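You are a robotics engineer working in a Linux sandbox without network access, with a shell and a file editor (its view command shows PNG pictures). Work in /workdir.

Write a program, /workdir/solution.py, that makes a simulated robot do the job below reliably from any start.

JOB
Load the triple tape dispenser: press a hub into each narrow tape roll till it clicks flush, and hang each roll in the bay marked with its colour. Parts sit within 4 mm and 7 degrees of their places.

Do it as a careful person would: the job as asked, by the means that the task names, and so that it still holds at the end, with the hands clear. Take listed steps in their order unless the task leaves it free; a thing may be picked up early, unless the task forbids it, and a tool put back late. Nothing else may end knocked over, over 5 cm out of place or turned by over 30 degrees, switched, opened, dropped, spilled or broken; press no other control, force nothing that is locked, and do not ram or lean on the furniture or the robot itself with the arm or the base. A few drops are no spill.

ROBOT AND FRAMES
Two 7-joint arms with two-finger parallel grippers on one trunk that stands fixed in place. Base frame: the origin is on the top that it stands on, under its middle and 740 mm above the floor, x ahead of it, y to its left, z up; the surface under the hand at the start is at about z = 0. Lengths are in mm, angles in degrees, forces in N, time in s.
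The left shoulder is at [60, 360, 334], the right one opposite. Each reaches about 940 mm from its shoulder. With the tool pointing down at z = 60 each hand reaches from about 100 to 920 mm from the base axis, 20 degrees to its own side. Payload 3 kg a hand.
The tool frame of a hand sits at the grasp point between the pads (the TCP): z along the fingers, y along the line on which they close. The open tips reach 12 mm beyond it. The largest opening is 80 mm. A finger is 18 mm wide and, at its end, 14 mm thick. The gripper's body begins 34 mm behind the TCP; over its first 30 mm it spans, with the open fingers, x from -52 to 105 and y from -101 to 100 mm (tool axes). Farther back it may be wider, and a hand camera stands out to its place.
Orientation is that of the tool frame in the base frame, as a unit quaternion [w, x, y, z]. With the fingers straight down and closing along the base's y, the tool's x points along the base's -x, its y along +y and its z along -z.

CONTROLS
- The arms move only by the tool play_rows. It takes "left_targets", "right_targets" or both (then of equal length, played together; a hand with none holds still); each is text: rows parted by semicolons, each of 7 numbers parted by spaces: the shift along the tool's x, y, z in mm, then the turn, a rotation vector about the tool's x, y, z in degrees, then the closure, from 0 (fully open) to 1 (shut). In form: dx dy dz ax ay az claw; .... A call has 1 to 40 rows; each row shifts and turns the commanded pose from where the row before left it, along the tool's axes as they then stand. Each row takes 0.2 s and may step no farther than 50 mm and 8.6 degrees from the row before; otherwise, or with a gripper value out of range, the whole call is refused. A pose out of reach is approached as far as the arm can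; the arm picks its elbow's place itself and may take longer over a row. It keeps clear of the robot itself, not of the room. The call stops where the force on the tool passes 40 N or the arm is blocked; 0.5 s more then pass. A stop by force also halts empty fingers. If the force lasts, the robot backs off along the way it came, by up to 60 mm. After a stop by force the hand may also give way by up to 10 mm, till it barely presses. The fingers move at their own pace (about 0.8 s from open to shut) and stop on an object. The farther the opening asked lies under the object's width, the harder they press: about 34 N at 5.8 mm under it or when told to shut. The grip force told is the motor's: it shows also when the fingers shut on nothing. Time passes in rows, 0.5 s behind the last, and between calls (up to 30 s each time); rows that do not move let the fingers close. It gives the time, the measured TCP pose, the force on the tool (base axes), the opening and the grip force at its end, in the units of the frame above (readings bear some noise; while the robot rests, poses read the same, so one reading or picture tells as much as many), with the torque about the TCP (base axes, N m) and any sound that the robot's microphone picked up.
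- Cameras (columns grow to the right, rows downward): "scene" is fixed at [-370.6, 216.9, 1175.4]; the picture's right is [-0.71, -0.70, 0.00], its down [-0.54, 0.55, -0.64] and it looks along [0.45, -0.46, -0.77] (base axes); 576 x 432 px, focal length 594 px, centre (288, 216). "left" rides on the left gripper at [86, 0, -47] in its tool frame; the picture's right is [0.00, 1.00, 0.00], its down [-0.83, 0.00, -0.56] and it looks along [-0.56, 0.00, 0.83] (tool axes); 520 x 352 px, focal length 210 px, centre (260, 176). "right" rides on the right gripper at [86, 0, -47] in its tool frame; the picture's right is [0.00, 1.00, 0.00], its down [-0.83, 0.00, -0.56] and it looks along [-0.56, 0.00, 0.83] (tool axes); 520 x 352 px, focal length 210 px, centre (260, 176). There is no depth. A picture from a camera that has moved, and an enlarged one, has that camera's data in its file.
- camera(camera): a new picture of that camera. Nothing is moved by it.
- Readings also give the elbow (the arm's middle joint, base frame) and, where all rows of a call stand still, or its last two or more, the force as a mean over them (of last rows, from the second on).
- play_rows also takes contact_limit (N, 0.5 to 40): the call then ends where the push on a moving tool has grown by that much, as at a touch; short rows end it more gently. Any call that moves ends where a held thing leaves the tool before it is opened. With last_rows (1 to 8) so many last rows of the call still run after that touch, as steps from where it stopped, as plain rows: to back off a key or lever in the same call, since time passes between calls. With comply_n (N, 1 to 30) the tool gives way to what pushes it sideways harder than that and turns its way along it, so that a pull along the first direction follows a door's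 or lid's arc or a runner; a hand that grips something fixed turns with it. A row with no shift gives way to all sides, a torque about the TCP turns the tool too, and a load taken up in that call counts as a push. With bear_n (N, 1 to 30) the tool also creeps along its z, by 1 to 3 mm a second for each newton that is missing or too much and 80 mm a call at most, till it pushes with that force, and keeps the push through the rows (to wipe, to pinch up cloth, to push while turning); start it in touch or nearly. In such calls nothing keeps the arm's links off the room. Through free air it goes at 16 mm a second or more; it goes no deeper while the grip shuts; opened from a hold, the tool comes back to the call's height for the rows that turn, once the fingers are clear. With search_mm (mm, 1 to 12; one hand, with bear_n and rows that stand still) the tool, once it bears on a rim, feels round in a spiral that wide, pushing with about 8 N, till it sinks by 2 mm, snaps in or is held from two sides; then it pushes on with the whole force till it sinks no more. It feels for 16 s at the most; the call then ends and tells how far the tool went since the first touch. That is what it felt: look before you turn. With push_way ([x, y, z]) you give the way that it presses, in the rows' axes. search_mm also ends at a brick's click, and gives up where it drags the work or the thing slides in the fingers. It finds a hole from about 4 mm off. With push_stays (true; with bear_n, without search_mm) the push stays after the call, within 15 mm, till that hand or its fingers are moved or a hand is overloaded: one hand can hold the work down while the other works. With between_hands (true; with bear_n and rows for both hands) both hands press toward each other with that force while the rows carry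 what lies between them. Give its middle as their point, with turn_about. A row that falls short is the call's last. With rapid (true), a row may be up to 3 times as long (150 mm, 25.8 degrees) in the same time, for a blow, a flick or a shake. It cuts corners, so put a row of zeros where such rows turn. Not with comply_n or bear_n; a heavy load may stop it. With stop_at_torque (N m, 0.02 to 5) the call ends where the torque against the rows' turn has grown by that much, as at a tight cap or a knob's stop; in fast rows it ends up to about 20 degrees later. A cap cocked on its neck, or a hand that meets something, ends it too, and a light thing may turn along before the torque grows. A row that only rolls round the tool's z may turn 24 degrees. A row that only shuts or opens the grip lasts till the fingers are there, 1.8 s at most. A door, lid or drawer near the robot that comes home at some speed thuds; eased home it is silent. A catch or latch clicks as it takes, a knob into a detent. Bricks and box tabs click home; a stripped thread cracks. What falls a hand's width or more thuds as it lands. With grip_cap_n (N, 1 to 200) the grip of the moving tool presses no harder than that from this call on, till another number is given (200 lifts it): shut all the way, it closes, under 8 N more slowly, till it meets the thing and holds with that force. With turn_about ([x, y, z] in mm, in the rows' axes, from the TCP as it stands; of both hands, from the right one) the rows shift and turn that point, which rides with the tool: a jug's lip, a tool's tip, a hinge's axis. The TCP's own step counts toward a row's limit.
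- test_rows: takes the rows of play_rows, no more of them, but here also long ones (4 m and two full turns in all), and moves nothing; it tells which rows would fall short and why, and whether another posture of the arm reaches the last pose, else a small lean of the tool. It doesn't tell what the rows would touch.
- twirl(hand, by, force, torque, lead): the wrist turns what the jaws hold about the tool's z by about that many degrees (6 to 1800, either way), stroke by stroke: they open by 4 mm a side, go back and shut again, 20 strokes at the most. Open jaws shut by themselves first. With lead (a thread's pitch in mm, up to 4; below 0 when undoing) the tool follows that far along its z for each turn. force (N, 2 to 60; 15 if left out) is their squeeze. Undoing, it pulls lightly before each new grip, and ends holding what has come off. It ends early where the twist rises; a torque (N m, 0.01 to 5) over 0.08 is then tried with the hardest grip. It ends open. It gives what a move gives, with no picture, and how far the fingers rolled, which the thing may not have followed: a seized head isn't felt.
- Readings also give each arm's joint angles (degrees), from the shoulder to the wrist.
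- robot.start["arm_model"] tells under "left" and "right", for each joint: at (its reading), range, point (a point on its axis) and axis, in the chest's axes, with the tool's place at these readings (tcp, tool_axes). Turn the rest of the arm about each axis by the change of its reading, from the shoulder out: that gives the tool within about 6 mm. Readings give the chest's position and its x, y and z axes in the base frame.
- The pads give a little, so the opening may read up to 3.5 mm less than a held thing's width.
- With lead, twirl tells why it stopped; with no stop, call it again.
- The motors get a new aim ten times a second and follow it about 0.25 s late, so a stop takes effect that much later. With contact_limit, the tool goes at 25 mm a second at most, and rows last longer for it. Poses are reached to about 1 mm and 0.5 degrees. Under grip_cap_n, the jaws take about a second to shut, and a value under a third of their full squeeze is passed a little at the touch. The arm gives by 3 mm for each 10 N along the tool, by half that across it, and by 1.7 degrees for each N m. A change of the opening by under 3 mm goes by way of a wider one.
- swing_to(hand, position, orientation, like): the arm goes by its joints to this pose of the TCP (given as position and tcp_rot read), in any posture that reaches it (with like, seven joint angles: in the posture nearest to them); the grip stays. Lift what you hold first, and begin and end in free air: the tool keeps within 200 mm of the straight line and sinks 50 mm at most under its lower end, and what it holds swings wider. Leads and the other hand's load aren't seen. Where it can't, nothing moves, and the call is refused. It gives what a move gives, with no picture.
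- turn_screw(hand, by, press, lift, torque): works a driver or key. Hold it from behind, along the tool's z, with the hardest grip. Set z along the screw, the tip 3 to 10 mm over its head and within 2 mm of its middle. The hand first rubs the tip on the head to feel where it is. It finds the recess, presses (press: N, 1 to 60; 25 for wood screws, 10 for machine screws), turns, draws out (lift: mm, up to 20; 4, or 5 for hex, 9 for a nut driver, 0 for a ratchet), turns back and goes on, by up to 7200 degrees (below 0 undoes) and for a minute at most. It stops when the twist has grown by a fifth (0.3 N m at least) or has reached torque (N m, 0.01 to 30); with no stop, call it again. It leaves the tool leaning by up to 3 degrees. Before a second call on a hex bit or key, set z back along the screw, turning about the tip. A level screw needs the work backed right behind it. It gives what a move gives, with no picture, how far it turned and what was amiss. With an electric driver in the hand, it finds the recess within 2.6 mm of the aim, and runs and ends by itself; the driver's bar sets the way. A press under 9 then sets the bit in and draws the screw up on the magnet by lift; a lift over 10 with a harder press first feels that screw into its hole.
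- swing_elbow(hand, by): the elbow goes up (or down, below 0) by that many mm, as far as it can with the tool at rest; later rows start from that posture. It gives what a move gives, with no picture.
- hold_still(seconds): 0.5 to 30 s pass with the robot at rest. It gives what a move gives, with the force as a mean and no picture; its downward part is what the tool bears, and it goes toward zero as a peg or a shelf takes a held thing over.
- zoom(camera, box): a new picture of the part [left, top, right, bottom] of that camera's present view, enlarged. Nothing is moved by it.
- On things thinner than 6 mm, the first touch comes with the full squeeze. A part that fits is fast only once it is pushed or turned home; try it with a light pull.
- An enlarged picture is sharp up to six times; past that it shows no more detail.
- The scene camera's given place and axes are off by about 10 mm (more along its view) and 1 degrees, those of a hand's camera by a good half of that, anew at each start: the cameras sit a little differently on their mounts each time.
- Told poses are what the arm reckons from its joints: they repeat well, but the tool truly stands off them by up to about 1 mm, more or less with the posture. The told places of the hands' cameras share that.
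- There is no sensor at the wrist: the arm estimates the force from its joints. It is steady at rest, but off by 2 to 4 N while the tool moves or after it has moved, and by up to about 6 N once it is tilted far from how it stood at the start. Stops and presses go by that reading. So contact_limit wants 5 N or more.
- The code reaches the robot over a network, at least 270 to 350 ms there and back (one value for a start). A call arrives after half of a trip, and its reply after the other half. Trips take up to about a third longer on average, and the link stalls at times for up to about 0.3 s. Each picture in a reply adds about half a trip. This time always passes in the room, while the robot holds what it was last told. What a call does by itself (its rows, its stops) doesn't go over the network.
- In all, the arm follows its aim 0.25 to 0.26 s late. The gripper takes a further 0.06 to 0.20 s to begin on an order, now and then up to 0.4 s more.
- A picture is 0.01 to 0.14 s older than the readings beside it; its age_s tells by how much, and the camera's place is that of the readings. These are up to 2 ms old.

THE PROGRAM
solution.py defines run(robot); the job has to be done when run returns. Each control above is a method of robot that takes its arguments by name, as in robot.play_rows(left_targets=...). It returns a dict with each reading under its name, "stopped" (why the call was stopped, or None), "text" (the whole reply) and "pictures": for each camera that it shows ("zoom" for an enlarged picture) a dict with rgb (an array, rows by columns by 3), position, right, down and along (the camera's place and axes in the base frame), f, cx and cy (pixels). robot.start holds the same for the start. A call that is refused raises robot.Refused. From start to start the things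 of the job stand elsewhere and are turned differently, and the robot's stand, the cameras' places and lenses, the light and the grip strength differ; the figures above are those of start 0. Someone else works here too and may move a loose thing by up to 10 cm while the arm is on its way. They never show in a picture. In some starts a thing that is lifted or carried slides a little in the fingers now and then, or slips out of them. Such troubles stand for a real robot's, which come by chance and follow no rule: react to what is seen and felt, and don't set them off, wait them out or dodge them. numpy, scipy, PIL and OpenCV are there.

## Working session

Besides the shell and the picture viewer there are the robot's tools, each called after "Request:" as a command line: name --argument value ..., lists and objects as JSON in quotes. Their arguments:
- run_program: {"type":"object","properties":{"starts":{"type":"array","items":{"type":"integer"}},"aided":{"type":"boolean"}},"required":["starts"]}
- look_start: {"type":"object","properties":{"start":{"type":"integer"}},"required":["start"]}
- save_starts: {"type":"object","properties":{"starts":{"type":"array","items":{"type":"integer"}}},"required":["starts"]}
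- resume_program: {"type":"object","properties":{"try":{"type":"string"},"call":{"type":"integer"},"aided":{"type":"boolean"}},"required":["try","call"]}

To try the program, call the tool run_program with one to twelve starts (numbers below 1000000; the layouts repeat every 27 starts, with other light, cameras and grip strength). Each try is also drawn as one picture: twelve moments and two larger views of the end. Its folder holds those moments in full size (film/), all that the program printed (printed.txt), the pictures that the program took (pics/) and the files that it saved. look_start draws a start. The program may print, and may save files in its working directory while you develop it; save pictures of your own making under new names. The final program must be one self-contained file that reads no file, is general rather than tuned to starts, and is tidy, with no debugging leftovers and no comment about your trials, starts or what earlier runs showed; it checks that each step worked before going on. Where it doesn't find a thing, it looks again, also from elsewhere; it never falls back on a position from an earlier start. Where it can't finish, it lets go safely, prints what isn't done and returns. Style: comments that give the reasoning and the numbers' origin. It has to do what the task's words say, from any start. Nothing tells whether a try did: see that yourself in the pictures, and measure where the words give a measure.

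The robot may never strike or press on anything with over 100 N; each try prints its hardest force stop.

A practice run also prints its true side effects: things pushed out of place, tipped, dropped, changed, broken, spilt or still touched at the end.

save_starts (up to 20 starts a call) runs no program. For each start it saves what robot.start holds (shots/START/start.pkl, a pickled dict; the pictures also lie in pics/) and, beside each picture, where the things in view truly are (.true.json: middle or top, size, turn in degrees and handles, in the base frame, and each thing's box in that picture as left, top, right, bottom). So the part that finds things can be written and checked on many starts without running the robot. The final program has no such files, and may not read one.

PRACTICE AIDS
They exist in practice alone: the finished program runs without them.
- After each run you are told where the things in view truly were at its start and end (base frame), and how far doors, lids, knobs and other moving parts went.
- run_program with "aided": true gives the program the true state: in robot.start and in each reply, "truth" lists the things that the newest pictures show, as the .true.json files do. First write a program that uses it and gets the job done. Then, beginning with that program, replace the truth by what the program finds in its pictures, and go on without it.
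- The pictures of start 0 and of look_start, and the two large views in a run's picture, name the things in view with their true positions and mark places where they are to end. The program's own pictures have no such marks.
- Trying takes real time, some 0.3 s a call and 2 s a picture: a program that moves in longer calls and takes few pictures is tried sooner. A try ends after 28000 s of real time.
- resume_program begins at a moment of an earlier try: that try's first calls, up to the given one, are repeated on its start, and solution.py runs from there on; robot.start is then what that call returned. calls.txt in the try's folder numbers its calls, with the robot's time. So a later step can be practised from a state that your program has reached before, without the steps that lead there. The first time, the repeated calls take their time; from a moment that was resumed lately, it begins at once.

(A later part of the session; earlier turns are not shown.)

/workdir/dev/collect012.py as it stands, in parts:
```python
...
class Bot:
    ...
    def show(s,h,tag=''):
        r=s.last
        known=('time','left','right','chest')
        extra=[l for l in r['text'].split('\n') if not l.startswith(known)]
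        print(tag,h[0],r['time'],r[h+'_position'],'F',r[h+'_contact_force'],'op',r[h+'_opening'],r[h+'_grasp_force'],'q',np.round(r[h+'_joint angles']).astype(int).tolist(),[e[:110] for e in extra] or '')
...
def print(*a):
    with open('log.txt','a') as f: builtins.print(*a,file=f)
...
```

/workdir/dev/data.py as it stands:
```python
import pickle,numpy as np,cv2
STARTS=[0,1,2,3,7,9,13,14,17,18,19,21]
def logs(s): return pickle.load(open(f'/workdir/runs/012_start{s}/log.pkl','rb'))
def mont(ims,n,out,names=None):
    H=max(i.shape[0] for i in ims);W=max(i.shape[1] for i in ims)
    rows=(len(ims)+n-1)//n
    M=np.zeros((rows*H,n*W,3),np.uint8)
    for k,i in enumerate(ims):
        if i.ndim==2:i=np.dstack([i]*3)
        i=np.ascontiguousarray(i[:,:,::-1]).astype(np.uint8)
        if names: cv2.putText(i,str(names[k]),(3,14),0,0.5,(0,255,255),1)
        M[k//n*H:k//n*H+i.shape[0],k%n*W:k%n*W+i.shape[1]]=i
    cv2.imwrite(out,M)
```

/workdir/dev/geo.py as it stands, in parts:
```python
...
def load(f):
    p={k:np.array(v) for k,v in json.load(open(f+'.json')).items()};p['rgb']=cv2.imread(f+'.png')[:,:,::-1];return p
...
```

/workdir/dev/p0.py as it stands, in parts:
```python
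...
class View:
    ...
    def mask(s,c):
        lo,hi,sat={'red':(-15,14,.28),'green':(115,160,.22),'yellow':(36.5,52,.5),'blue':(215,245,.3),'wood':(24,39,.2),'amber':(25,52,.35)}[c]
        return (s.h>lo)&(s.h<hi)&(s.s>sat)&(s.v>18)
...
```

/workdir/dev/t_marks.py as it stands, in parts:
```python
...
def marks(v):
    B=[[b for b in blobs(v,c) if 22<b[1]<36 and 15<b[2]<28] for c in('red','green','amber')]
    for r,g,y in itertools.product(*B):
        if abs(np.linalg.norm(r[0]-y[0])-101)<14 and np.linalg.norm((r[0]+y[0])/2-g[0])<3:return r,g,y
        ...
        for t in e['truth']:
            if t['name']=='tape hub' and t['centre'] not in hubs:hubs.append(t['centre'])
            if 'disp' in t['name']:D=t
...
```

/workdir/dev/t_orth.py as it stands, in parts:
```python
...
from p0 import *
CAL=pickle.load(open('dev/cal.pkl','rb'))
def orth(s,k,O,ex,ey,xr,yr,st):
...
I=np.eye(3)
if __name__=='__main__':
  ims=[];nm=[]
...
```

View /workdir/dev/m0.png

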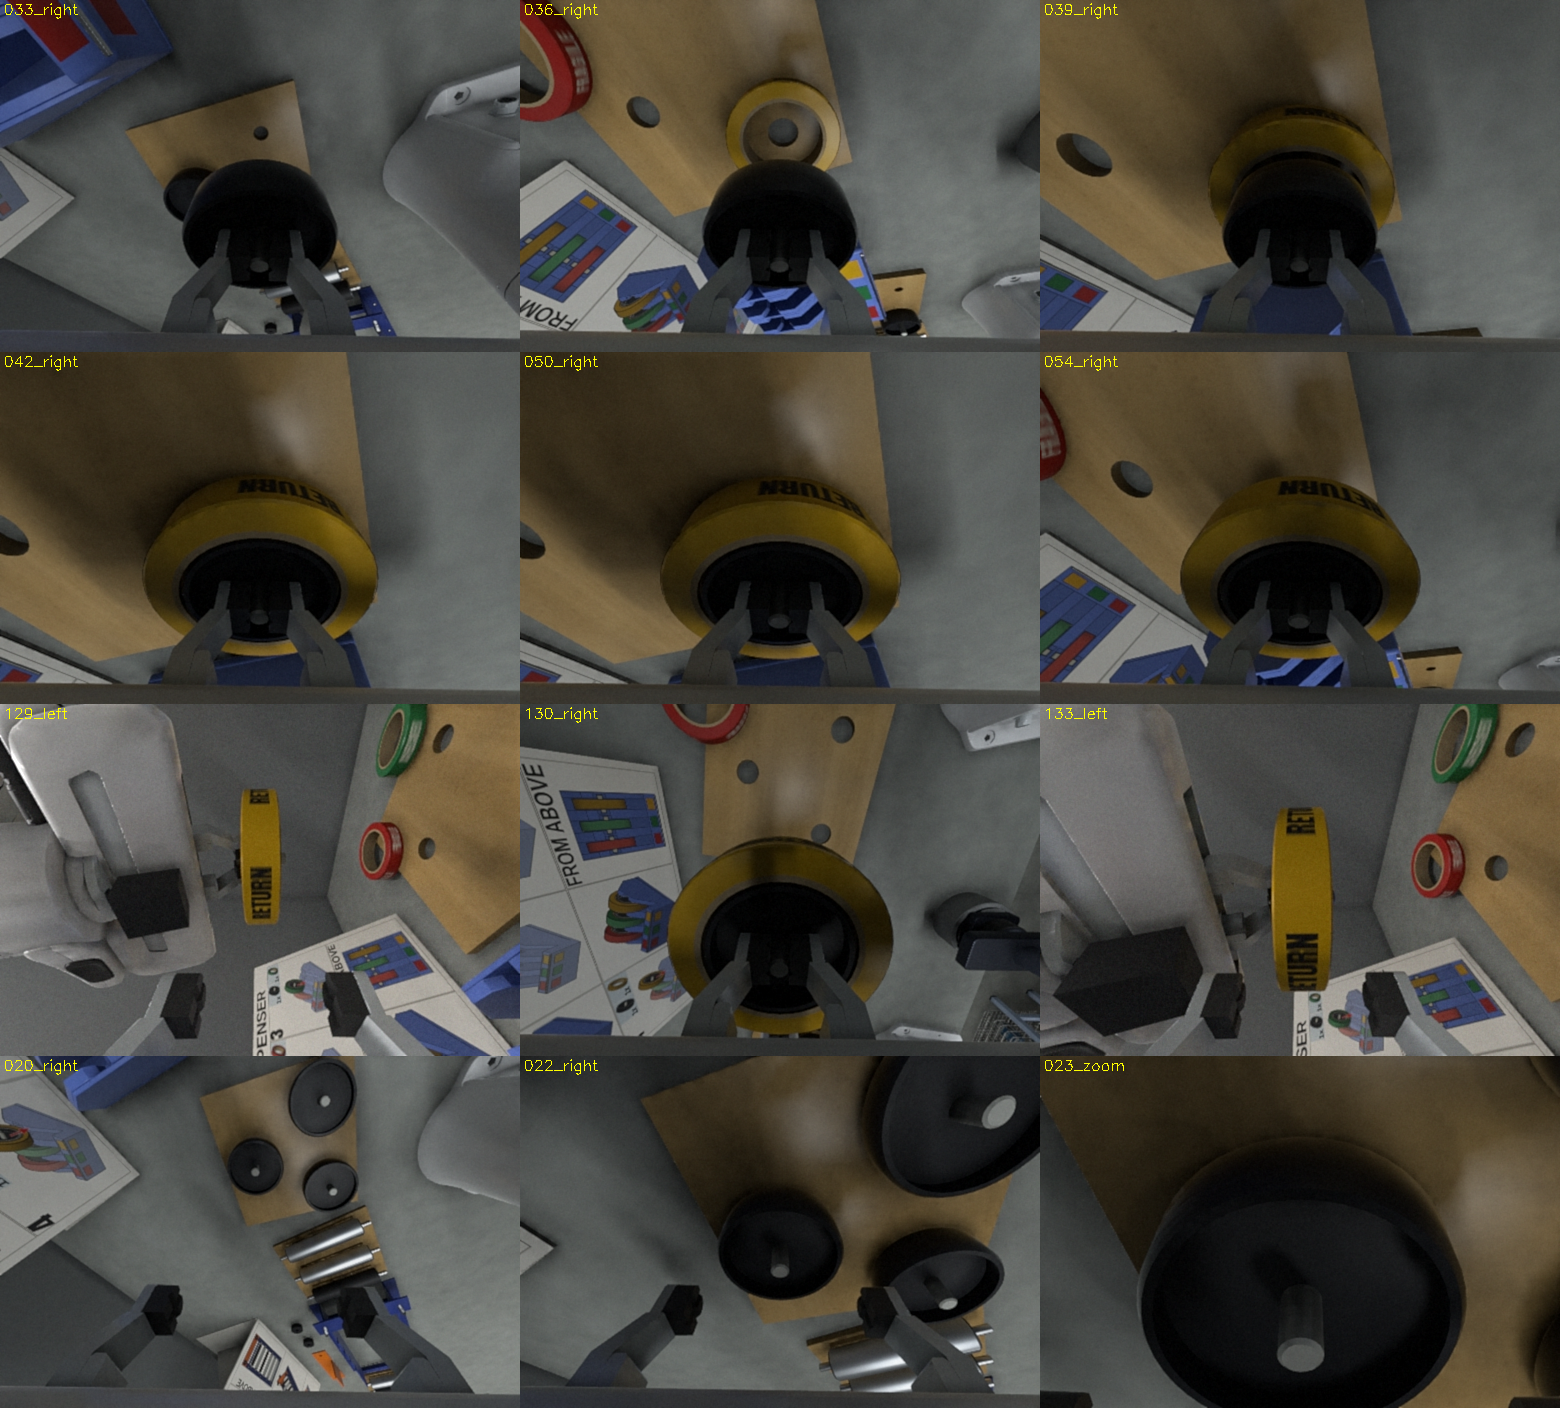

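```bash
mkdir -p /workdir/src && cd /workdir && cat > src/a_base.py <<'E'
"""Loads the triple tape dispenser.

The right hand and its camera do the work:
1. look over the bench and calibrate the camera's mount on what it sees;
2. lay each roll over a hole of the roll board, as the hub's pin stands out of the roll;
3. take a hub by its pin and press it in till it snaps;
4. stand the roll on its edge (the left hand holds it for the change of grip) and lower it
   into the bay of its colour.
Every step begins with a close look and ends with a check. The next step is always chosen from
what was seen last, so a thing that was moved or slipped is found again and dealt with anew.

Lengths are in mm, angles in degrees, forces in N.
"""
import itertools

import cv2
import numpy as np
from scipy.optimize import least_squares
from scipy.spatial.transform import Rotation

X, Y, Z = np.eye(3)

# Sizes of the parts, as measured in calibrated pictures.
ROLL_R, TAPE_R, BORE_R = 54.0, 41.0, 38.0  # outside, border of tape and cardboard core, bore
WALL_R = (ROLL_R + BORE_R) / 2
HALF = 12.0                                # half the width of a roll and of a hub's drum
HUB_R, TAPER_R = 37.5, 35.0                # the drum, and its tapered end
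PIN_R, PIN_HALF = 5.0, 21.0
BOARD_Z, HOLE_R = 12.0, 14.0
# The dispenser, in its own frame: x across the bays, y from the cutter to the back, z up.
BAY_X = {"red": -50.0, "green": 0.0, "yellow": 50.0}
DISPENSER_HALF = np.array([78.0, 105.0])
MARK_Y, MARK_Z, MARK_HALF = -86.0, 93.0, np.array([15.6, 10.7])
BAY_HALF, WALL_Z = 14.0, 90.0
SLOT_Y, AXLE_Z = 35.0, 70.0

# The hand's camera in the tool frame (columns: right, down, along), from the robot's data.
CAMERA_AT = np.array([86.0, 0.0, -47.0])
CAMERA_AXES = np.array([[0.0, -0.827, -0.5622], [1.0, 0.0, 0.0], [0.0, -0.5622, 0.827]])


class Setback(Exception):
    """A step did not work; the bench has to be looked at again."""


# ---------------------------------------------------------------------------------- geometry

def norm(v):
    return np.linalg.norm(v, axis=-1)


def unit(v):
    return v / norm(v)[..., None]


def rot(v):
    return Rotation.from_rotvec(v, degrees=True).as_matrix()


def rotvec(R):
    return Rotation.from_matrix(R).as_rotvec(degrees=True)


def bearing(v):
    return np.degrees(np.arctan2(v[1], v[0]))


def apart(a, b):
    """The distance of two points as seen from above."""
    return norm((a - b)[..., :2])


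def frame(z, x):
    """Axes with this z, and with x as near to the given one as can be."""
    z = unit(z)
    x = unit(x - z * (x @ z))
    return np.c_[x, np.cross(z, x), z]


def spokes(n):
    angle = np.linspace(0, 2 * np.pi, n, endpoint=False)
    return np.c_[np.cos(angle), np.sin(angle), np.zeros(n)]


class Pose:
    """A place and axes. The z of a roll or hub is its axle."""

    def __init__(self, p=(0, 0, 0), R=np.eye(3)):
        self.p, self.R = np.array(p, float), np.array(R, float)

    def __matmul__(self, other):
        return Pose(self.p + self.R @ other.p, self.R @ other.R)

    def __add__(self, shift):
        return Pose(self.p + shift, self.R)

    def __call__(self, points):
        return np.asarray(points) @ self.R.T + self.p

    def local(self, points):
        return (points - self.p) @ self.R

    def inverse(self):
        return Pose(-self.p @ self.R, self.R.T)

    @property
    def axis(self):
        return self.R[:, 2]

    @property
    def tilt(self):
        return np.degrees(np.arccos(min(1.0, abs(self.R[2, 2]))))

E
cat > src/b_vision.py <<'E'

# ------------------------------------------------------------------------------------ vision

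# Hue range and least saturation after white balance. Wood lies at a hue of 29 to 36.
HUES = {"red": (-15, 14, 0.25), "green": (115, 160, 0.2), "yellow": (35.5, 52, 0.35),
        "blue": (215, 245, 0.3), "wood": (22, 40, 0.15)}


class View:
    """A picture of the right hand's camera, with its geometry and its colour contrasts."""

    def __init__(self, picture, tcp, opening):
        self.told = Pose(picture["position"],
                         np.c_[picture["right"], picture["down"], picture["along"]])
        self.f = picture["f"]
        self.centre = np.array([picture["cx"], picture["cy"]]) - 0.5
        self.tcp, self.opening = tcp, opening
        self.correct(np.zeros(6), np.zeros(3))
        self.offset = self.tool.p - tcp.p

        # Bench, walls and robot are grey, which gives the white balance.
        rgb = cv2.GaussianBlur(picture["rgb"].astype(np.float32), (0, 0), 0.7)
        grey = rgb[(np.ptp(rgb, axis=2) < 0.22 * rgb.max(2)) & (rgb.max(2) > 35)]
        if len(grey) > 500:
            rgb /= np.median(grey / grey.mean(1, keepdims=True), axis=0)
        hue, saturation, value = cv2.split(cv2.cvtColor(rgb, cv2.COLOR_RGB2HSV))
        hue = (hue + 60) % 360 - 60
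        self.mask = {name: np.float32((hue > low) & (hue < high) & (saturation > least))
                     for name, (low, high, least) in HUES.items()}

        # Each contrast is high on its part and lower on what borders it. They are scaled so
        # that a clear edge steps by 0.1 or more.
        r, g, b = cv2.split(rgb)

        def excess(one, other):
            return (one - other) / (one + other + 20)

        self.contrast = {"red": excess(r, g), "green": excess(g, np.maximum(r, b)),
                         "yellow": excess(np.minimum(r, g), b), "dark": -value / 120,
                         "light": rgb.min(2) / 120, "warm": (np.maximum(r, g) - b) / 120,
                         "cold": (b - r) / 120}

    def correct(self, mount, offset):
        """Puts the camera where the calibration says it is."""
        self.eye = (self.told + -offset) @ Pose(mount[:3], rot(mount[3:]))
        self.tool = (self.told + -offset) @ Pose(CAMERA_AT, CAMERA_AXES).inverse()

    def pixel(self, points):
        d = self.eye.local(points)
        return self.centre + self.f * d[..., :2] / np.maximum(d[..., 2:], 1)

    def ground(self, pixels, z):
        """The points at height z that these pixels show."""
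        d = (np.asarray(pixels) - self.centre) / self.f @ self.eye.R[:, :2].T + self.eye.axis
        return self.eye.p + d * (z - self.eye.p[2]) / np.minimum(d[..., 2:], -1e-3)

    def shows(self, points):
        """Which points lie in the picture and not behind the hand."""
        inside = (abs(self.pixel(points) - self.centre) < self.centre - 3).all(-1)
        return inside & ~behind_hand(self.tool.local(self.eye.p), self.tool.local(points),
                                     self.opening)

    def plan(self, image, z, step):
        """The image as seen from straight above: points at height z, values, visibility."""
        # Beyond 55 degrees from the vertical, parts are too foreshortened to be known.
        reach = 1.45 * (self.eye.p[2] - z)
        x, y = np.mgrid[-reach:reach:step, -reach:reach:step]
        points = np.dstack([x + self.eye.p[0], y + self.eye.p[1], np.full_like(x, z)])
        return points, sample(image, self.pixel(points)), np.float32(self.shows(points))


def behind_hand(eye, points, opening):
    """Which points (tool frame) the fingers or the gripper's body hide from the eye."""
    hidden = np.zeros(points.shape[:-1], bool)
    ray = points - eye
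    for side in (10.0, -10.0):  # the lines of sight are cut with both sides of the fingers
        share = (side - eye[0]) / np.minimum(ray[..., 0], -1e-6)
        y, z = abs(eye[1] + share * ray[..., 1]) - opening / 2, eye[2] + share * ray[..., 2]
        finger = (z < 14) & (y > -1) & (y < 17 + np.clip(3 - z, 0, 25))
        hidden |= (share < 1) & (finger | (z < -28))
    return hidden


def sample(image, pixels):
    pixels = np.float32(np.clip(pixels, -9, 9999))
    rows = pixels if pixels.ndim == 3 else pixels[None]
    values = cv2.remap(image, rows[..., 0], rows[..., 1], cv2.INTER_CUBIC,
                       borderMode=cv2.BORDER_REPLICATE)
    return values.reshape(pixels.shape[:-1])


def annulus(inner, outer, step):
    n = int(outer / step)
    radius = step * np.hypot(*np.mgrid[-n:n + 1, -n:n + 1])
    return np.uint8((radius >= inner) & (radius <= outer))


def mean_in(values, kernel):
    return cv2.filter2D(values, -1, np.float32(kernel) / kernel.sum())


def peaks(points, score, least, spacing, most):
    found = []
    while len(found) < most and score.max() > least:
        found.append(points[np.unravel_index(score.argmax(), score.shape)])
        score = np.where(apart(points, found[-1]) < spacing, least, score)
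    return found


# An outline is a list of edges in a part's own frame, as seen from an eye in that frame. An
# edge is (contrast, points, directions along it, directions in which the contrast falls).

def circle(contrast, radius, z, falls=1, n=48):
    out = spokes(n)
    return contrast, out * radius + z * Z, np.cross(Z, out), out * falls


def silhouette(contrast, eye, top_r, bottom_r):
    """The rims where just one of face and side is turned to the eye, and the side's limbs."""
    edges = []
    for end, radius in ((1, top_r), (-1, bottom_r)):
        _, points, along, out = circle(contrast, radius, end * HALF, n=64)
        keep = (out @ eye > top_r) != (end * eye[2] > HALF)
        edges.append((contrast, points[keep], along[keep], out[keep] + end * Z))
    return edges


def roll_outline(colour):
    def outline(eye):
        edges = silhouette(colour, eye, ROLL_R, ROLL_R)
        if abs(eye[2]) - HALF > 0.3 * norm(eye):  # the face is seen well enough
            edges.append(circle(colour, TAPE_R, np.sign(eye[2]) * HALF, falls=-1, n=64))
        return edges
    return outline


def pin_outline(eye):
    return [circle("light", PIN_R, np.sign(eye[2]) * PIN_HALF, n=20)]


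def hub_outline(eye):
    return silhouette("dark", eye, HUB_R, TAPER_R) + pin_outline(eye)


def hole_outline(eye):
    return [circle("cold", HOLE_R, 0.0, n=32)]


def line(contrast, middle, half, falls, n=8):
    points = middle + np.linspace(-1, 1, n)[:, None] * half
    return contrast, points, np.tile(unit(half), (n, 1)), np.tile(falls, (n, 1))


def marks_outline(eye):
    edges = []
    for x, side in itertools.product(BAY_X.values(), (1, -1)):
        middle = np.array([x, MARK_Y, MARK_Z])
        across, along = MARK_HALF[0] * X, MARK_HALF[1] * Y
        edges.append(line("warm", middle + side * across, 0.7 * along, side * X))
        edges.append(line("warm", middle + side * along, 0.7 * across, side * Y))
    return edges


def find_edges(view, pose, outline, reach):
    """Seeks the steepest fall of contrast within reach (pixels) across each outline point.

    Gives the visible points, their edges' pixels, the normals there and which were found.
    """
    steps = np.arange(-reach - 1, reach + 1.01, 0.5)
    parts = [(np.zeros((0, 3)), np.zeros((0, 2)), np.zeros((0, 2)), np.zeros(0, bool))]
    for contrast, points, along, falls in outline(pose.local(view.eye.p)):
        seen = view.shows(pose(points))
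        if not seen.any():
            continue
        points, along, falls = points[seen], along[seen], falls[seen]
        pixels = view.pixel(pose(points))
        normal = unit(view.pixel(pose(points + 0.1 * along)) - pixels)[:, ::-1] * [-1, 1]
        outward = view.pixel(pose(points + 0.1 * falls)) - pixels
        normal *= np.sign((outward * normal).sum(1))[:, None]
        profile = sample(view.contrast[contrast],
                         pixels[:, None] + normal[:, None] * steps[:, None])
        fall = profile[:, :-2] - profile[:, 2:]
        k = fall[:, 1:-1].argmax(1) + 1
        before, peak, after = (fall[np.arange(len(k)), k + i] for i in (-1, 0, 1))
        found = (peak > 0.015) & (peak >= before) & (peak >= after)
        vertex = 0.25 * (before - after) / np.minimum(before - 2 * peak + after, -1e-6)
        parts.append((points, pixels + normal * (steps[k + 1] + vertex)[:, None], normal, found))
    return [np.concatenate(column) for column in zip(*parts)]


# How far a fit may move a part from its first guess: shifts along and turns about its axes.
FLAT = np.array([50, 50, 0, 0, 0, 0])
FLAT_TURN = np.array([50, 50, 0, 0, 0, 20])
FREE = np.array([50, 50, 5, 10, 10, 0])


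def fit(views, guess, outline, freedom, reaches=(6, 4, 2.5, 1.5)):
    """Lays a part's outline onto the edges in the views.

    Gives its pose and the share of the visible outline that lies within a pixel of an edge.
    """
    def moved(x):
        return guess @ Pose((x * freedom)[:3], rot((x * freedom)[3:]))

    def misses(x):
        pose = moved(x)
        return np.concatenate([((view.pixel(pose(points)) - pixels) * normal).sum(1)[found]
                               for view, (points, pixels, normal, found) in zip(views, edges)])

    x = np.zeros(6)
    for reach in reaches:
        edges = [find_edges(view, moved(x), outline, reach) for view in views]
        if sum(edge[3].sum() for edge in edges) < 15:
            return guess, 0.0
        x = least_squares(lambda x: np.r_[misses(x), 0.5 * x], x, loss="cauchy",
                          f_scale=reach / 4, max_nfev=15).x
    return moved(x), (abs(misses(x)) < 1).sum() / sum(len(edge[3]) for edge in edges)


def share_of(view, colour, points):
    """The share of the visible points that have this colour."""
    points = points[view.shows(points)]
    return sample(view.mask[colour], view.pixel(points)).mean() if len(points) else 0.0


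def lying_roll(view, colour):
    """The pose of this roll if it lies on a face in the view: a coloured ring of its size."""
    step = 3.0
    points, values, seen = view.plan(view.contrast[colour], BOARD_Z + 2 * HALF, step)
    values = np.maximum(values, 0) * seen

    def level(inner, outer):
        kernel = annulus(inner, outer, step)
        return mean_in(values, kernel) / np.maximum(mean_in(seen, kernel), 0.6)

    score = level(TAPE_R + 2, ROLL_R - 2) - np.maximum(level(24, 36), level(64, 72))
    for top in peaks(points, score, 0.03, 40, 3):
        pose, support = fit([view], Pose(top - HALF * Z), roll_outline(colour), FREE)
        face = pose(spokes(36) * (TAPE_R + ROLL_R) / 2 + HALF * Z)
        if support > 0.65 and view.shows(face).mean() > 0.6 and share_of(view, colour, face) > 0.5:
            return pose
    return None


def standing_hubs(view):
    """The hubs that show their pin's end: a light dot of 10 mm amid a black disc."""
    step = 1.5
    points, light, seen = view.plan(view.contrast["light"], 2 * PIN_HALF + 1.5, step)
    value = -sample(view.contrast["dark"], view.pixel(points))
    dot = mean_in(light, annulus(0, 3.5, step))
    around = cv2.dilate(cv2.blur(value, (3, 3)), annulus(12, 17, step))
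    hubs = []
    for top in peaks(points, seen * dot / (around + 0.08), 1.15, 30, 8):
        pose, support = fit([view], Pose(top - PIN_HALF * Z), hub_outline, FREE, (5, 3, 2, 1.5))
        if support > 0.65 and view.shows(pose(spokes(24) * HUB_R)).mean() > 0.6:
            hubs.append(pose)
    return hubs


def board_holes(view):
    """The open holes of the roll board: spots of 28 mm that lack the wood's colour."""
    step = 2.0
    points, warm, seen = view.plan(-view.contrast["cold"], BOARD_Z, step)
    warm = np.maximum(warm, 0)
    around = -cv2.dilate(-warm, annulus(HOLE_R + 3, HOLE_R + 6, step))
    score = seen * (around - mean_in(warm, annulus(0, HOLE_R - 2, step)))
    holes = []
    for spot in peaks(points, score, 0.06, 30, 6):
        pose, support = fit([view], Pose(spot), hole_outline, FLAT, (3, 1.5))
        rim = pose(spokes(24) * (HOLE_R + 4))
        if support > 0.8 and view.shows(rim).all() and share_of(view, "wood", rim) > 0.8:
            holes.append(pose.p)
    return holes


def colour_marks(view, colour):
    """The middles of patches of a mark's size that are framed in blue."""
    count, labels, stats, _ = cv2.connectedComponentsWithStats(np.uint8(view.mask[colour]))
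    for label in range(1, count):
        if 25 < stats[label, cv2.CC_STAT_AREA] < 9000:
            patch = np.uint8(labels == label)
            border = cv2.dilate(patch, np.ones((11, 11))) > cv2.dilate(patch, np.ones((5, 5)))
            points = view.ground(np.argwhere(patch)[:, ::-1], MARK_Z)
            middle, size, _ = cv2.minAreaRect(np.float32(points[:, :2]))
            fits = 22 < max(size) < 38 and 13 < min(size) < 29
            if fits and view.mask["blue"][border].mean() > 0.3:
                yield np.array([*middle, 0.0])


def dispenser_in(view):
    """The dispenser's pose, from its row of three marks. The leaflet's are half the size."""
    for red, green, yellow in itertools.product(*(colour_marks(view, c) for c in BAY_X)):
        if abs(norm(yellow - red) - 100) < 12 and norm((red + yellow) / 2 - green) < 4:
            guess = Pose(green, frame(Z, yellow - red)) @ Pose(-MARK_Y * Y)
            # The height is left free at first, as the camera may not be calibrated yet.
            pose, support = fit([view], guess, marks_outline, FLAT_TURN + [0, 0, 20, 0, 0, 0])
            if support > 0.8:
                return pose
    return None

E
cat > dev/t_det.py <<'E'
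import sys,time;sys.path.insert(0,'dev')
from data import *
CAL=pickle.load(open('dev/cal.pkl','rb'))
exec(open('src/a_base.py').read()+open('src/b_vision.py').read())
def views(s):
    C=CAL[s];out=[]
    for e in C['L']:
        v=View(e['pic'],Pose(*e['pose']),80);v.correct(C['mount']-np.r_[np.array([0,0,0])@CAMERA_AXES,0,0,0],C['shift']);v.raw=e['pic']['rgb'];out.append(v)
    T={}
    for e in C['L']:
        for t in e['truth']:T[t['name']+str(np.round(np.array(t['centre'])/20))]=t
    return out,list(T.values())
if __name__=='__main__':
  RE=[];HE=[];t0=time.time();n=0
  for s in STARTS:
    V,T=views(s);HL=[];DD=[]
    for k,v in enumerate(V):
        n+=1
        def vis(c,r):
            c=np.array(c);return v.shows(c+spokes(24)*r+12*Z).mean()>0.85 and unit(v.eye.p-c)[2]>0.68
        for c in BAY_X:
            t=[t for t in T if 'narrow '+c in t['name']][0];p=lying_roll(v,c)
            if p is None:
                if vis(t['centre'],54):print('miss',s,k,c)
            else:
                e=p.p-t['centre'];RE.append([*e,p.tilt-t['tilt'],norm(v.eye.p-p.p),list(BAY_X).index(c)])
                if norm(e)>6:print('roll err',s,k,c,e,round(p.tilt),t['tilt'])
        H=standing_hubs(v);th=np.array([t['centre'] for t in T if t['name']=='tape hub'])
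        for p in H:
            e=p.p-th[norm(th-p.p).argmin()]
            if norm(e)>20:print('false hub',s,k,p.p)
            else:HE.append([*e,p.tilt,norm(v.eye.p-p.p)])
        for c in th:
            if vis(c,38) and not any(norm(p.p-c)<20 for p in H):print('miss hub',s,k,c,unit(v.eye.p-c)[2].round(2))
        HL+=board_holes(v);d=dispenser_in(v)
        if d:DD.append([k,*d.p,bearing(d.R[:,0])])
    cl=[]
    for h in HL:
        for c in cl:
            if norm(c[0]-h)<8:c.append(h);break
        else:cl.append([h])
    print(s,'holes',[(np.mean(c,0)[:2].round().tolist(),len(c),np.std(c,0).max().round(1).item()) for c in cl],'disp',len(DD),np.std(DD,0)[1:])
  RE=np.array(RE);HE=np.array(HE)
  for c in range(3):
    for nm,m in(('near',RE[:,4]<250),('far',RE[:,4]>250)):
        m=m&(RE[:,5]==c);print('roll',c,nm,m.sum(),RE[m].mean(0),RE[m].std(0))
  for nm,m in(('near',HE[:,4]<250),('far',HE[:,4]>250)):print('hub',nm,m.sum(),HE[m].mean(0),HE[m].std(0))
  print((time.time()-t0)/n)
E
python dev/t_det.py
```

```text
roll err 0 1 red [-0.06 -5.81 -2.81] 4 0
false hub 0 2 [ 440.48 -217.79   59.61]
roll err 0 3 yellow [-12.85  -0.64  -9.67] 6 8
false hub 0 6 [ 437.82 -190.67   41.54]
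0 holes [([189.0, -697.0], 1, 0.0), ([222.0, -561.0], 1, 0.0), ([322.0, -657.0], 1, 0.0)] disp 4 [0.27 0.38 0.44 0.03]
roll err 1 9 red [ 1.33 -5.92 -3.53] 2 0
1 holes [([402.0, -464.0], 2, 0.4), ([278.0, -530.0], 2, 0.5)] disp 3 [0.1  0.25 0.12 0.03]
roll err 2 0 red [ 1.95 -3.62 -4.98] 4 0
roll err 2 0 green [  2.01 -12.3  -13.5 ] 6 8
roll err 2 0 yellow [-0.52  1.59  6.56] 1 0
roll err 2 3 green [-0.75 -9.3  -5.96] 8 8
roll err 2 5 red [ 13.34 -13.78 -10.78] 2 0
miss 2 9 red
2 holes [([306.0, -320.0], 2, 0.6), ([288.0, -182.0], 3, 1.1), ([417.0, -234.0], 2, 0.4)] disp 4 [0.24 0.25 0.3  0.06]
roll err 3 3 yellow [-4.83 -9.01 -7.38] 8 9
false hub 3 6 [153.08 220.3   41.88]
3 holes [([230.0, -178.0], 3, 0.3), ([237.0, -318.0], 3, 0.3)] disp 6 [0.24 0.16 0.36 0.07]
roll err 7 3 yellow [-12.04   1.07  -7.05] 8 10
7 holes [([201.0, -529.0], 1, 0.0), ([203.0, -667.0], 1, 0.0)] disp 3 [1.25 1.15 1.48 0.17]
roll err 9 5 yellow [-15.94 -13.55 -10.42] 3 0
9 holes [([134.0, -520.0], 1, 0.0), ([139.0, -660.0], 2, 0.1)] disp 4 [0.15 0.29 0.75 0.08]
13 holes [] disp 5 [0.6  0.37 0.78 0.22]
14 holes [([424.0, -310.0], 2, 0.6), ([299.0, -250.0], 2, 0.8)] disp 6 [0.27 0.4  0.33 0.04]
roll err 17 3 green [-3.33 -4.7  -4.6 ] 8 8
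roll err 17 3 yellow [-6.24 -1.71 -4.16] 8 8
miss 17 5 red
17 holes [([226.0, -461.0], 2, 0.5), ([234.0, -600.0], 2, 0.5)] disp 3 [0.25 0.64 0.34 0.12]
false hub 18 5 [439.9   74.54   8.32]
18 holes [([274.0, -188.0], 1, 0.0), ([259.0, -328.0], 1, 0.0)] disp 4 [0.39 0.23 0.45 0.08]
roll err 19 0 green [2.13 1.9  5.43] 9 9
roll err 19 0 yellow [ 1.    0.32 10.99] 16 0
roll err 19 1 green [-3.43  1.23 -6.06] 6 9
roll err 19 1 yellow [ 2.25 -2.62  5.34] 2 0
roll err 19 3 green [-3.78 -4.13 -4.22] 10 9
roll err 19 5 red [ 3.22 -6.09 -5.11] 2 0
19 holes [([269.0, -227.0], 3, 0.5), ([272.0, -87.0], 4, 0.6)] disp 5 [0.43 0.41 0.47 0.04]
roll err 21 5 yellow [-5.78 -3.31 -3.9 ] 7 7
21 holes [([311.0, -703.0], 1, 0.0)] disp 5 [0.27 0.28 0.59 0.06]
roll 0 near 16 [ -0.22  -0.14   1.14   1.65 218.31   0.  ] [0.42 0.71 0.74 1.05 8.97 0.  ]
roll 0 far 56 [  0.7   -1.26  -0.01   1.96 369.61   0.  ] [ 1.92  2.36  2.46  1.34 66.1   0.  ]
roll 1 near 12 [ -0.03  -0.09   1.08   0.48 214.94   1.  ] [0.63 0.61 0.46 1.02 5.47 0.  ]
roll 1 far 37 [ -0.92  -1.94  -1.55  -0.76 422.14   1.  ] [ 1.5   2.64  2.93  1.6  85.74  0.  ]
roll 2 near 13 [  0.23  -0.21   2.07   2.25 215.52   2.  ] [0.62 0.57 0.75 3.42 6.5  0.  ]
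roll 2 far 48 [ -1.34  -0.84   0.3    1.25 385.53   2.  ] [ 3.67  2.53  3.81  5.26 67.98  0.  ]
hub near 57 [ -0.03  -0.19  -1.79   2.75 220.71] [ 0.76  0.85  1.33  1.68 12.03]
hub far 113 [ -0.44   0.71  -3.89   2.96 401.47] [ 1.72  2.06  2.93  1.53 85.23]
0.3816784284053705
```

```bash
cd /workdir && cat > dev/t.py <<'E'
import sys;sys.path.insert(0,'dev')
from t_det import *
import collections
A=collections.defaultdict(list);ims=[];HB=[]
def draw(v,pose,outline,k=5,w=50):
    c=v.pixel(pose.p);M=np.array([[k,0,w*k-k*c[0]],[0,k,w*k-k*c[1]]]);im=cv2.warpAffine(v.raw,M,(2*w*k,2*w*k),flags=cv2.INTER_CUBIC)
    im=np.clip((im/255)**0.7*300,0,255).astype(np.uint8)
    pts,pix,n,f=find_edges(v,pose,outline,2.5)
    for u in v.pixel(pose(pts)):cv2.circle(im,tuple(np.round(M@[*u,1]).astype(int)),1,(255,255,0),-1)
    for u in pix[f]:cv2.circle(im,tuple(np.round(M@[*u,1]).astype(int)),1,(0,255,255),-1)
    return im
if __name__=='__main__':
 for s in STARTS:
    V,T=views(s)
    for k,v in enumerate(V):
        for t in T:
            c=np.array(t['centre'])
            if t['name']=='tape hub':o=hub_outline;nm='hub'
            elif 'narrow' in t['name'] and t['tilt']==0:nm=t['name'].split()[1];o=roll_outline(nm)
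            elif 'roll board' in t['name'] and t['size'][0]>250:
                for h in board_holes(v):HB.append(Pose(c,rot([0,0,t['yaw']])).local(h))
                continue
            else:continue
            if norm(v.eye.p-c)>420 or unit(v.eye.p-c)[2]<0.7 or v.shows(c+spokes(12)*40).mean()<1:continue
            p,su=fit([v],Pose(c),pin_outline if nm=='hub' else o,FLAT,(3,2))
            d=norm(v.eye.p-c);ang=np.degrees(np.arccos(unit(v.eye.p-c)[2]))
            if nm=='hub' and d<250 and len(ims)<9 and np.random.rand()<.3:ims.append(draw(v,p,o))
            for j in range(3):
                pts,pix,n,f=find_edges(v,p,lambda e:o(e)[j:j+1],3)
                if f.sum()>8:
                    r=((pix-v.pixel(p(pts)))*n).sum(1)[f];A[nm,j,bool(d<270),int(ang//15) if nm=='hub' else 0].append([np.median(r),np.percentile(abs(r-np.median(r)),70),f.mean()])
 for k in sorted(A):print(k,len(A[k]),np.mean(A[k],0),np.std(A[k],0)[0].round(2))
 mont(ims,3,'dev/a.png');HB=np.array(HB)
 for m in (HB[:,0]<-30,HB[:,0]>30,abs(HB[:,0])<30):print(HB[m].mean(0),HB[m].std(0))
E
python dev/t.py; cp dev/t.py dev/t_bias.py
```

```text
('green', 0, False, 0) 2 [-0.43  0.24  1.  ] 0.24
('green', 0, True, 0) 2 [-0.17  0.18  1.  ] 0.03
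('green', 1, False, 0) 2 [-1.06  0.4   0.96] 0.23
('green', 1, True, 0) 1 [-0.91  0.81  0.84] 0.0
('green', 2, False, 0) 2 [-0.46  0.21  1.  ] 0.03
('green', 2, True, 0) 2 [-0.44  0.28  1.  ] 0.15
('hub', 0, False, 0) 7 [-0.5   0.38  1.  ] 0.33
('hub', 0, False, 1) 23 [-1.04  0.65  1.  ] 0.22
('hub', 0, False, 2) 14 [-1.08  0.36  1.  ] 0.2
('hub', 0, True, 0) 11 [-0.46  0.39  0.99] 0.09
('hub', 0, True, 1) 21 [-1.1   0.39  0.99] 0.16
('hub', 0, True, 2) 27 [-1.12  0.49  0.99] 0.17
('hub', 1, False, 0) 6 [1.   0.19 1.  ] 0.21
('hub', 1, False, 1) 23 [0.36 0.31 1.  ] 0.12
('hub', 1, False, 2) 14 [0.24 0.48 0.95] 0.31
('hub', 1, True, 1) 21 [0.69 0.59 1.  ] 0.28
('hub', 1, True, 2) 27 [0.45 0.57 0.99] 0.47
('hub', 2, False, 0) 7 [-0.08  0.12  1.  ] 0.05
('hub', 2, False, 1) 23 [-0.05  0.09  1.  ] 0.12
('hub', 2, False, 2) 14 [0.03 0.13 1.  ] 0.18
('hub', 2, True, 0) 11 [-0.11  0.15  1.  ] 0.15
('hub', 2, True, 1) 21 [-0.1   0.19  1.  ] 0.15
('hub', 2, True, 2) 27 [0.01 0.17 1.  ] 0.12
('red', 0, False, 0) 36 [-0.23  0.27  1.  ] 0.29
('red', 0, True, 0) 16 [-0.05  0.29  1.  ] 0.17
('red', 1, False, 0) 34 [-0.53  0.59  0.94] 0.36
('red', 1, True, 0) 11 [-0.71  0.72  0.84] 0.22
('red', 2, False, 0) 36 [-0.56  0.39  1.  ] 0.22
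('red', 2, True, 0) 16 [-0.61  0.42  1.  ] 0.18
('yellow', 0, False, 0) 12 [0.12 0.69 1.  ] 0.4
('yellow', 0, True, 0) 6 [0.57 0.65 1.  ] 0.13
('yellow', 1, False, 0) 11 [-0.27  0.52  0.98] 0.38
('yellow', 1, True, 0) 1 [-0.53  0.49  1.  ] 0.0
('yellow', 2, False, 0) 12 [-0.29  0.44  1.  ] 0.42
('yellow', 2, True, 0) 6 [0.05 0.66 0.99] 0.48
[-70.05 -60.34   6.  ] [0.92 0.59 0.  ]
[ 70.07 -60.73   6.  ] [0.97 0.81 0.  ]
[-0.78 60.68  6.  ] [0.74 0.51 0.  ]
```

View /workdir/dev/a.png

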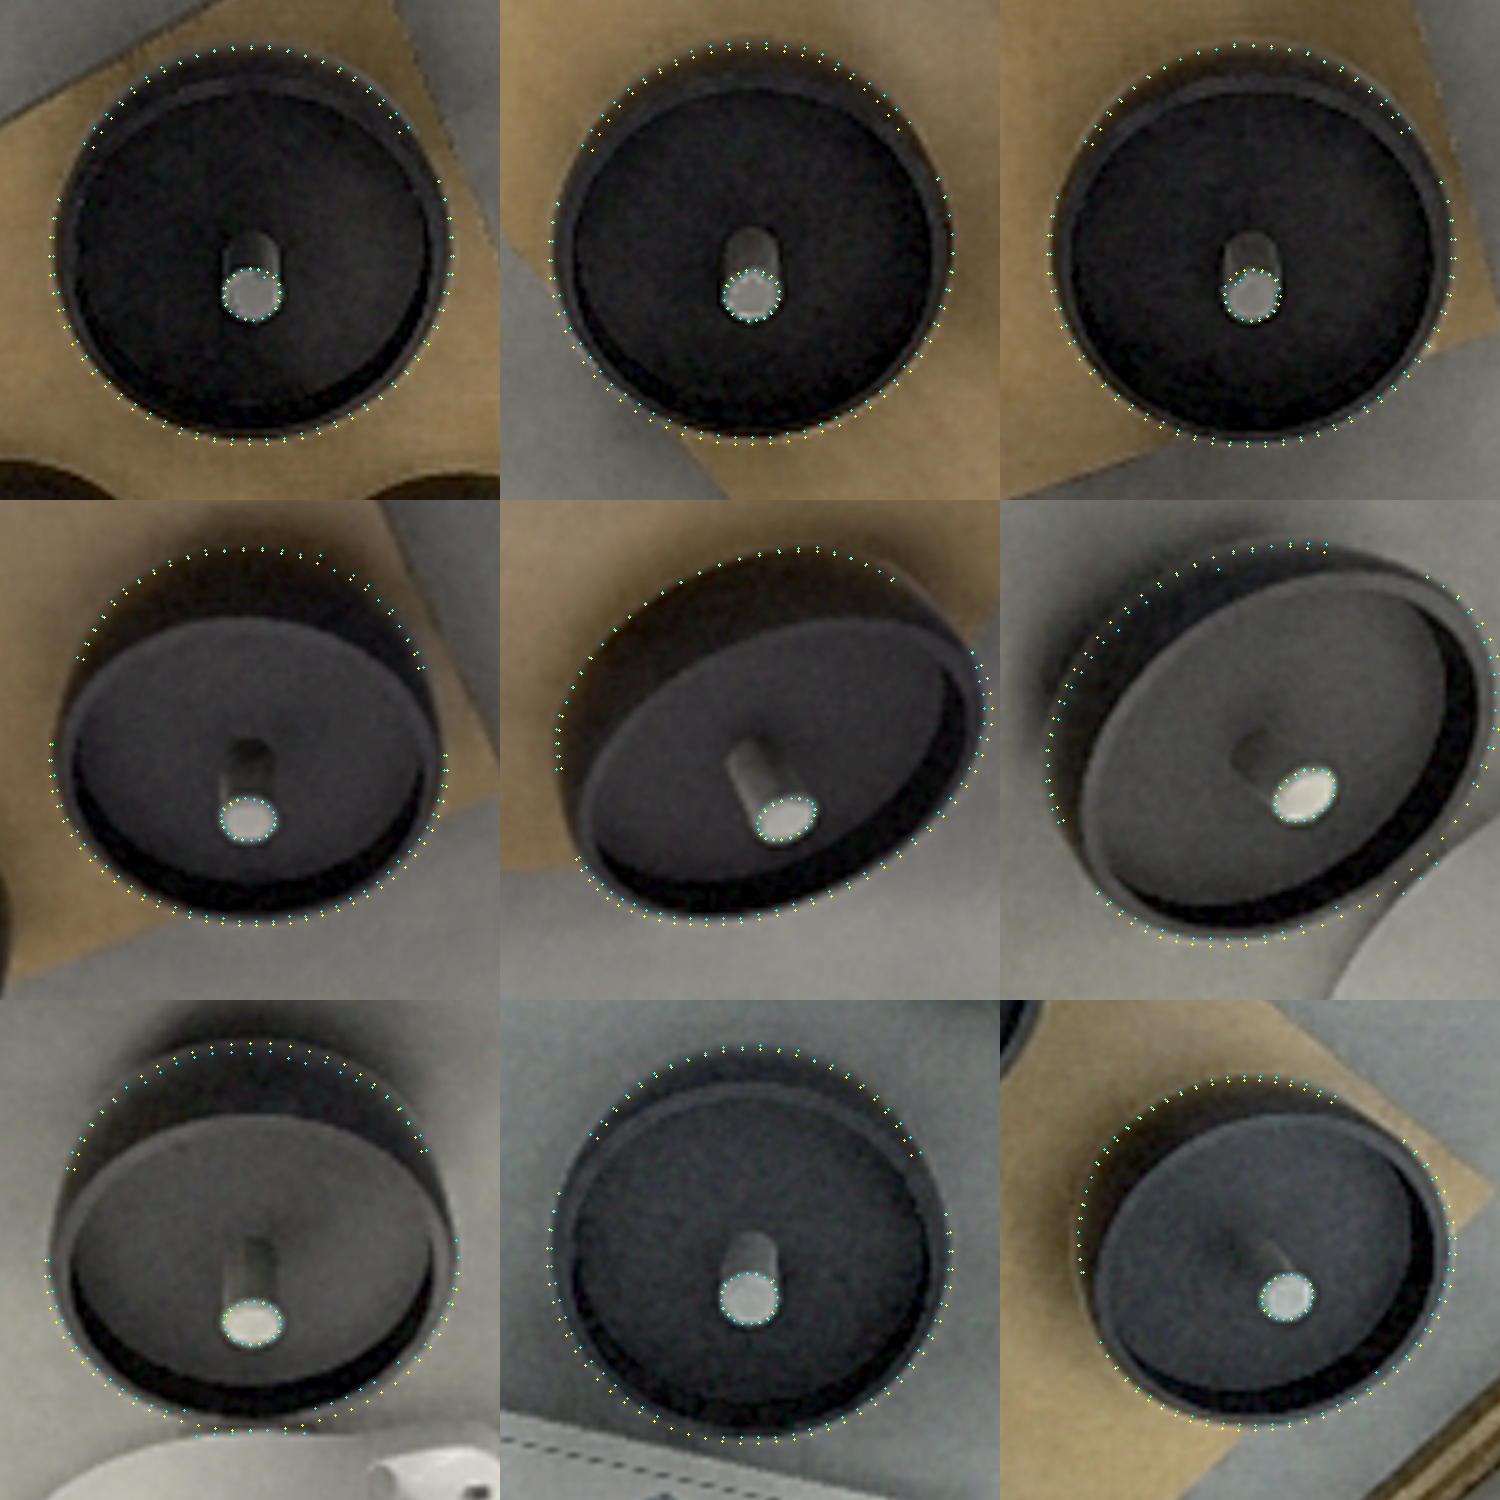

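```bash
cd /workdir && python - <<'E'
s=open('src/b_vision.py').read()
a=s.index('def silhouette');b=s.index('def roll_outline')
s=s[:a]+'''def silhouette(contrast, eye, radius, chamfer):
    """The outline of a chamfered drum: the rims between a visible and a hidden surface."""
    upper = np.array([[0, HALF], [radius - chamfer[0], HALF], [radius, HALF - chamfer[1]]])
    profile = np.r_[upper, upper[::-1] * [1, -1]]
    out = spokes(64)
    normals = [dr * Z - dz * out for dr, dz in unit(np.diff(profile, axis=0))]
    edges = []
    for (r, z), above, below in zip(profile[1:], normals, normals[1:]):
        points = out * r + z * Z
        keep = (above * (eye - points)).sum(1) * (below * (eye - points)).sum(1) < 0
        edges.append((contrast, points[keep], np.cross(Z, out[keep]), (above + below)[keep]))
    return edges


'''+s[b:]
s=s.replace('eye, ROLL_R, ROLL_R)','eye, ROLL_R, ROLL_CHAMFER)').replace('HUB_R, TAPER_R)','HUB_R, HUB_CHAMFER)')
open('src/b_vision.py','w').write(s)
s=open('src/a_base.py').read()
s=s.replace('HUB_R, TAPER_R = 37.5, 35.0                # the drum, and its tapered end','HUB_R = 37.5\nROLL_CHAMFER, HUB_CHAMFER = (0.7, 0.7), (2.0, 4.0)  # radial and axial, at both ends').replace('54.0, 41.0, 38.0','54.0, 41.5, 38.0')
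open('src/a_base.py','w').write(s)
E
cat > dev/t.py <<'E'
import sys;sys.path.insert(0,'dev')
from t_det import *
from t_bias import draw
D={'hub':[],'roll':[]};ims=[]
for s in STARTS:
    V,T=views(s)
    for k,v in enumerate(V):
        for t in T:
            c=np.array(t['centre'])
            if t['name']=='tape hub':o=hub_outline;nm='dark'
            elif 'narrow' in t['name'] and t['tilt']==0:nm=t['name'].split()[1];o=roll_outline(nm)
            else:continue
            if norm(v.eye.p-c)>300 or unit(v.eye.p-c)[2]<0.6 or v.shows(c+spokes(12)*40).mean()<1:continue
            p,su=fit([v],Pose(c),pin_outline if nm=='dark' else o,FLAT,(3,2));D['hub' if nm=='dark' else 'roll'].append((v,p,nm))
            if nm=='yellow':ims.append(draw(v,p,o,4,64))
mont(ims[:9],3,'dev/a.png')
def cost(k,r,ch):
    e=[]
    for v,p,nm in D[k]:
        pts,pix,n,f=find_edges(v,p,lambda e:silhouette(nm,e,r,ch),3);e.append(((pix-v.pixel(p(pts)))*n).sum(1)[f])
    return abs(np.concatenate(e)).mean()
print(sorted((round(cost('hub',r,(a,b)),3),r,a,b) for r in(37.25,37.5) for a in(1.5,2,2.5,3) for b in(2,3,4,5,6))[:6])
print(sorted((round(cost('roll',r,(a,a)),3),r,a) for r in(53.75,54,54.25) for a in(.1,.5,1,1.5))[:6])
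E
python dev/t.py
```

```text
[(np.float64(0.602), 37.5, 1.5, 4), (np.float64(0.607), 37.25, 1.5, 3), (np.float64(0.608), 37.5, 1.5, 5), (np.float64(0.611), 37.5, 1.5, 6), (np.float64(0.612), 37.5, 1.5, 3), (np.float64(0.62), 37.25, 1.5, 4)]
[(np.float64(0.481), 54.25, 1), (np.float64(0.484), 54.25, 1.5), (np.float64(0.522), 54, 0.5), (np.float64(0.525), 54, 1), (np.float64(0.541), 54.25, 0.5), (np.float64(0.563), 54, 0.1)]
```

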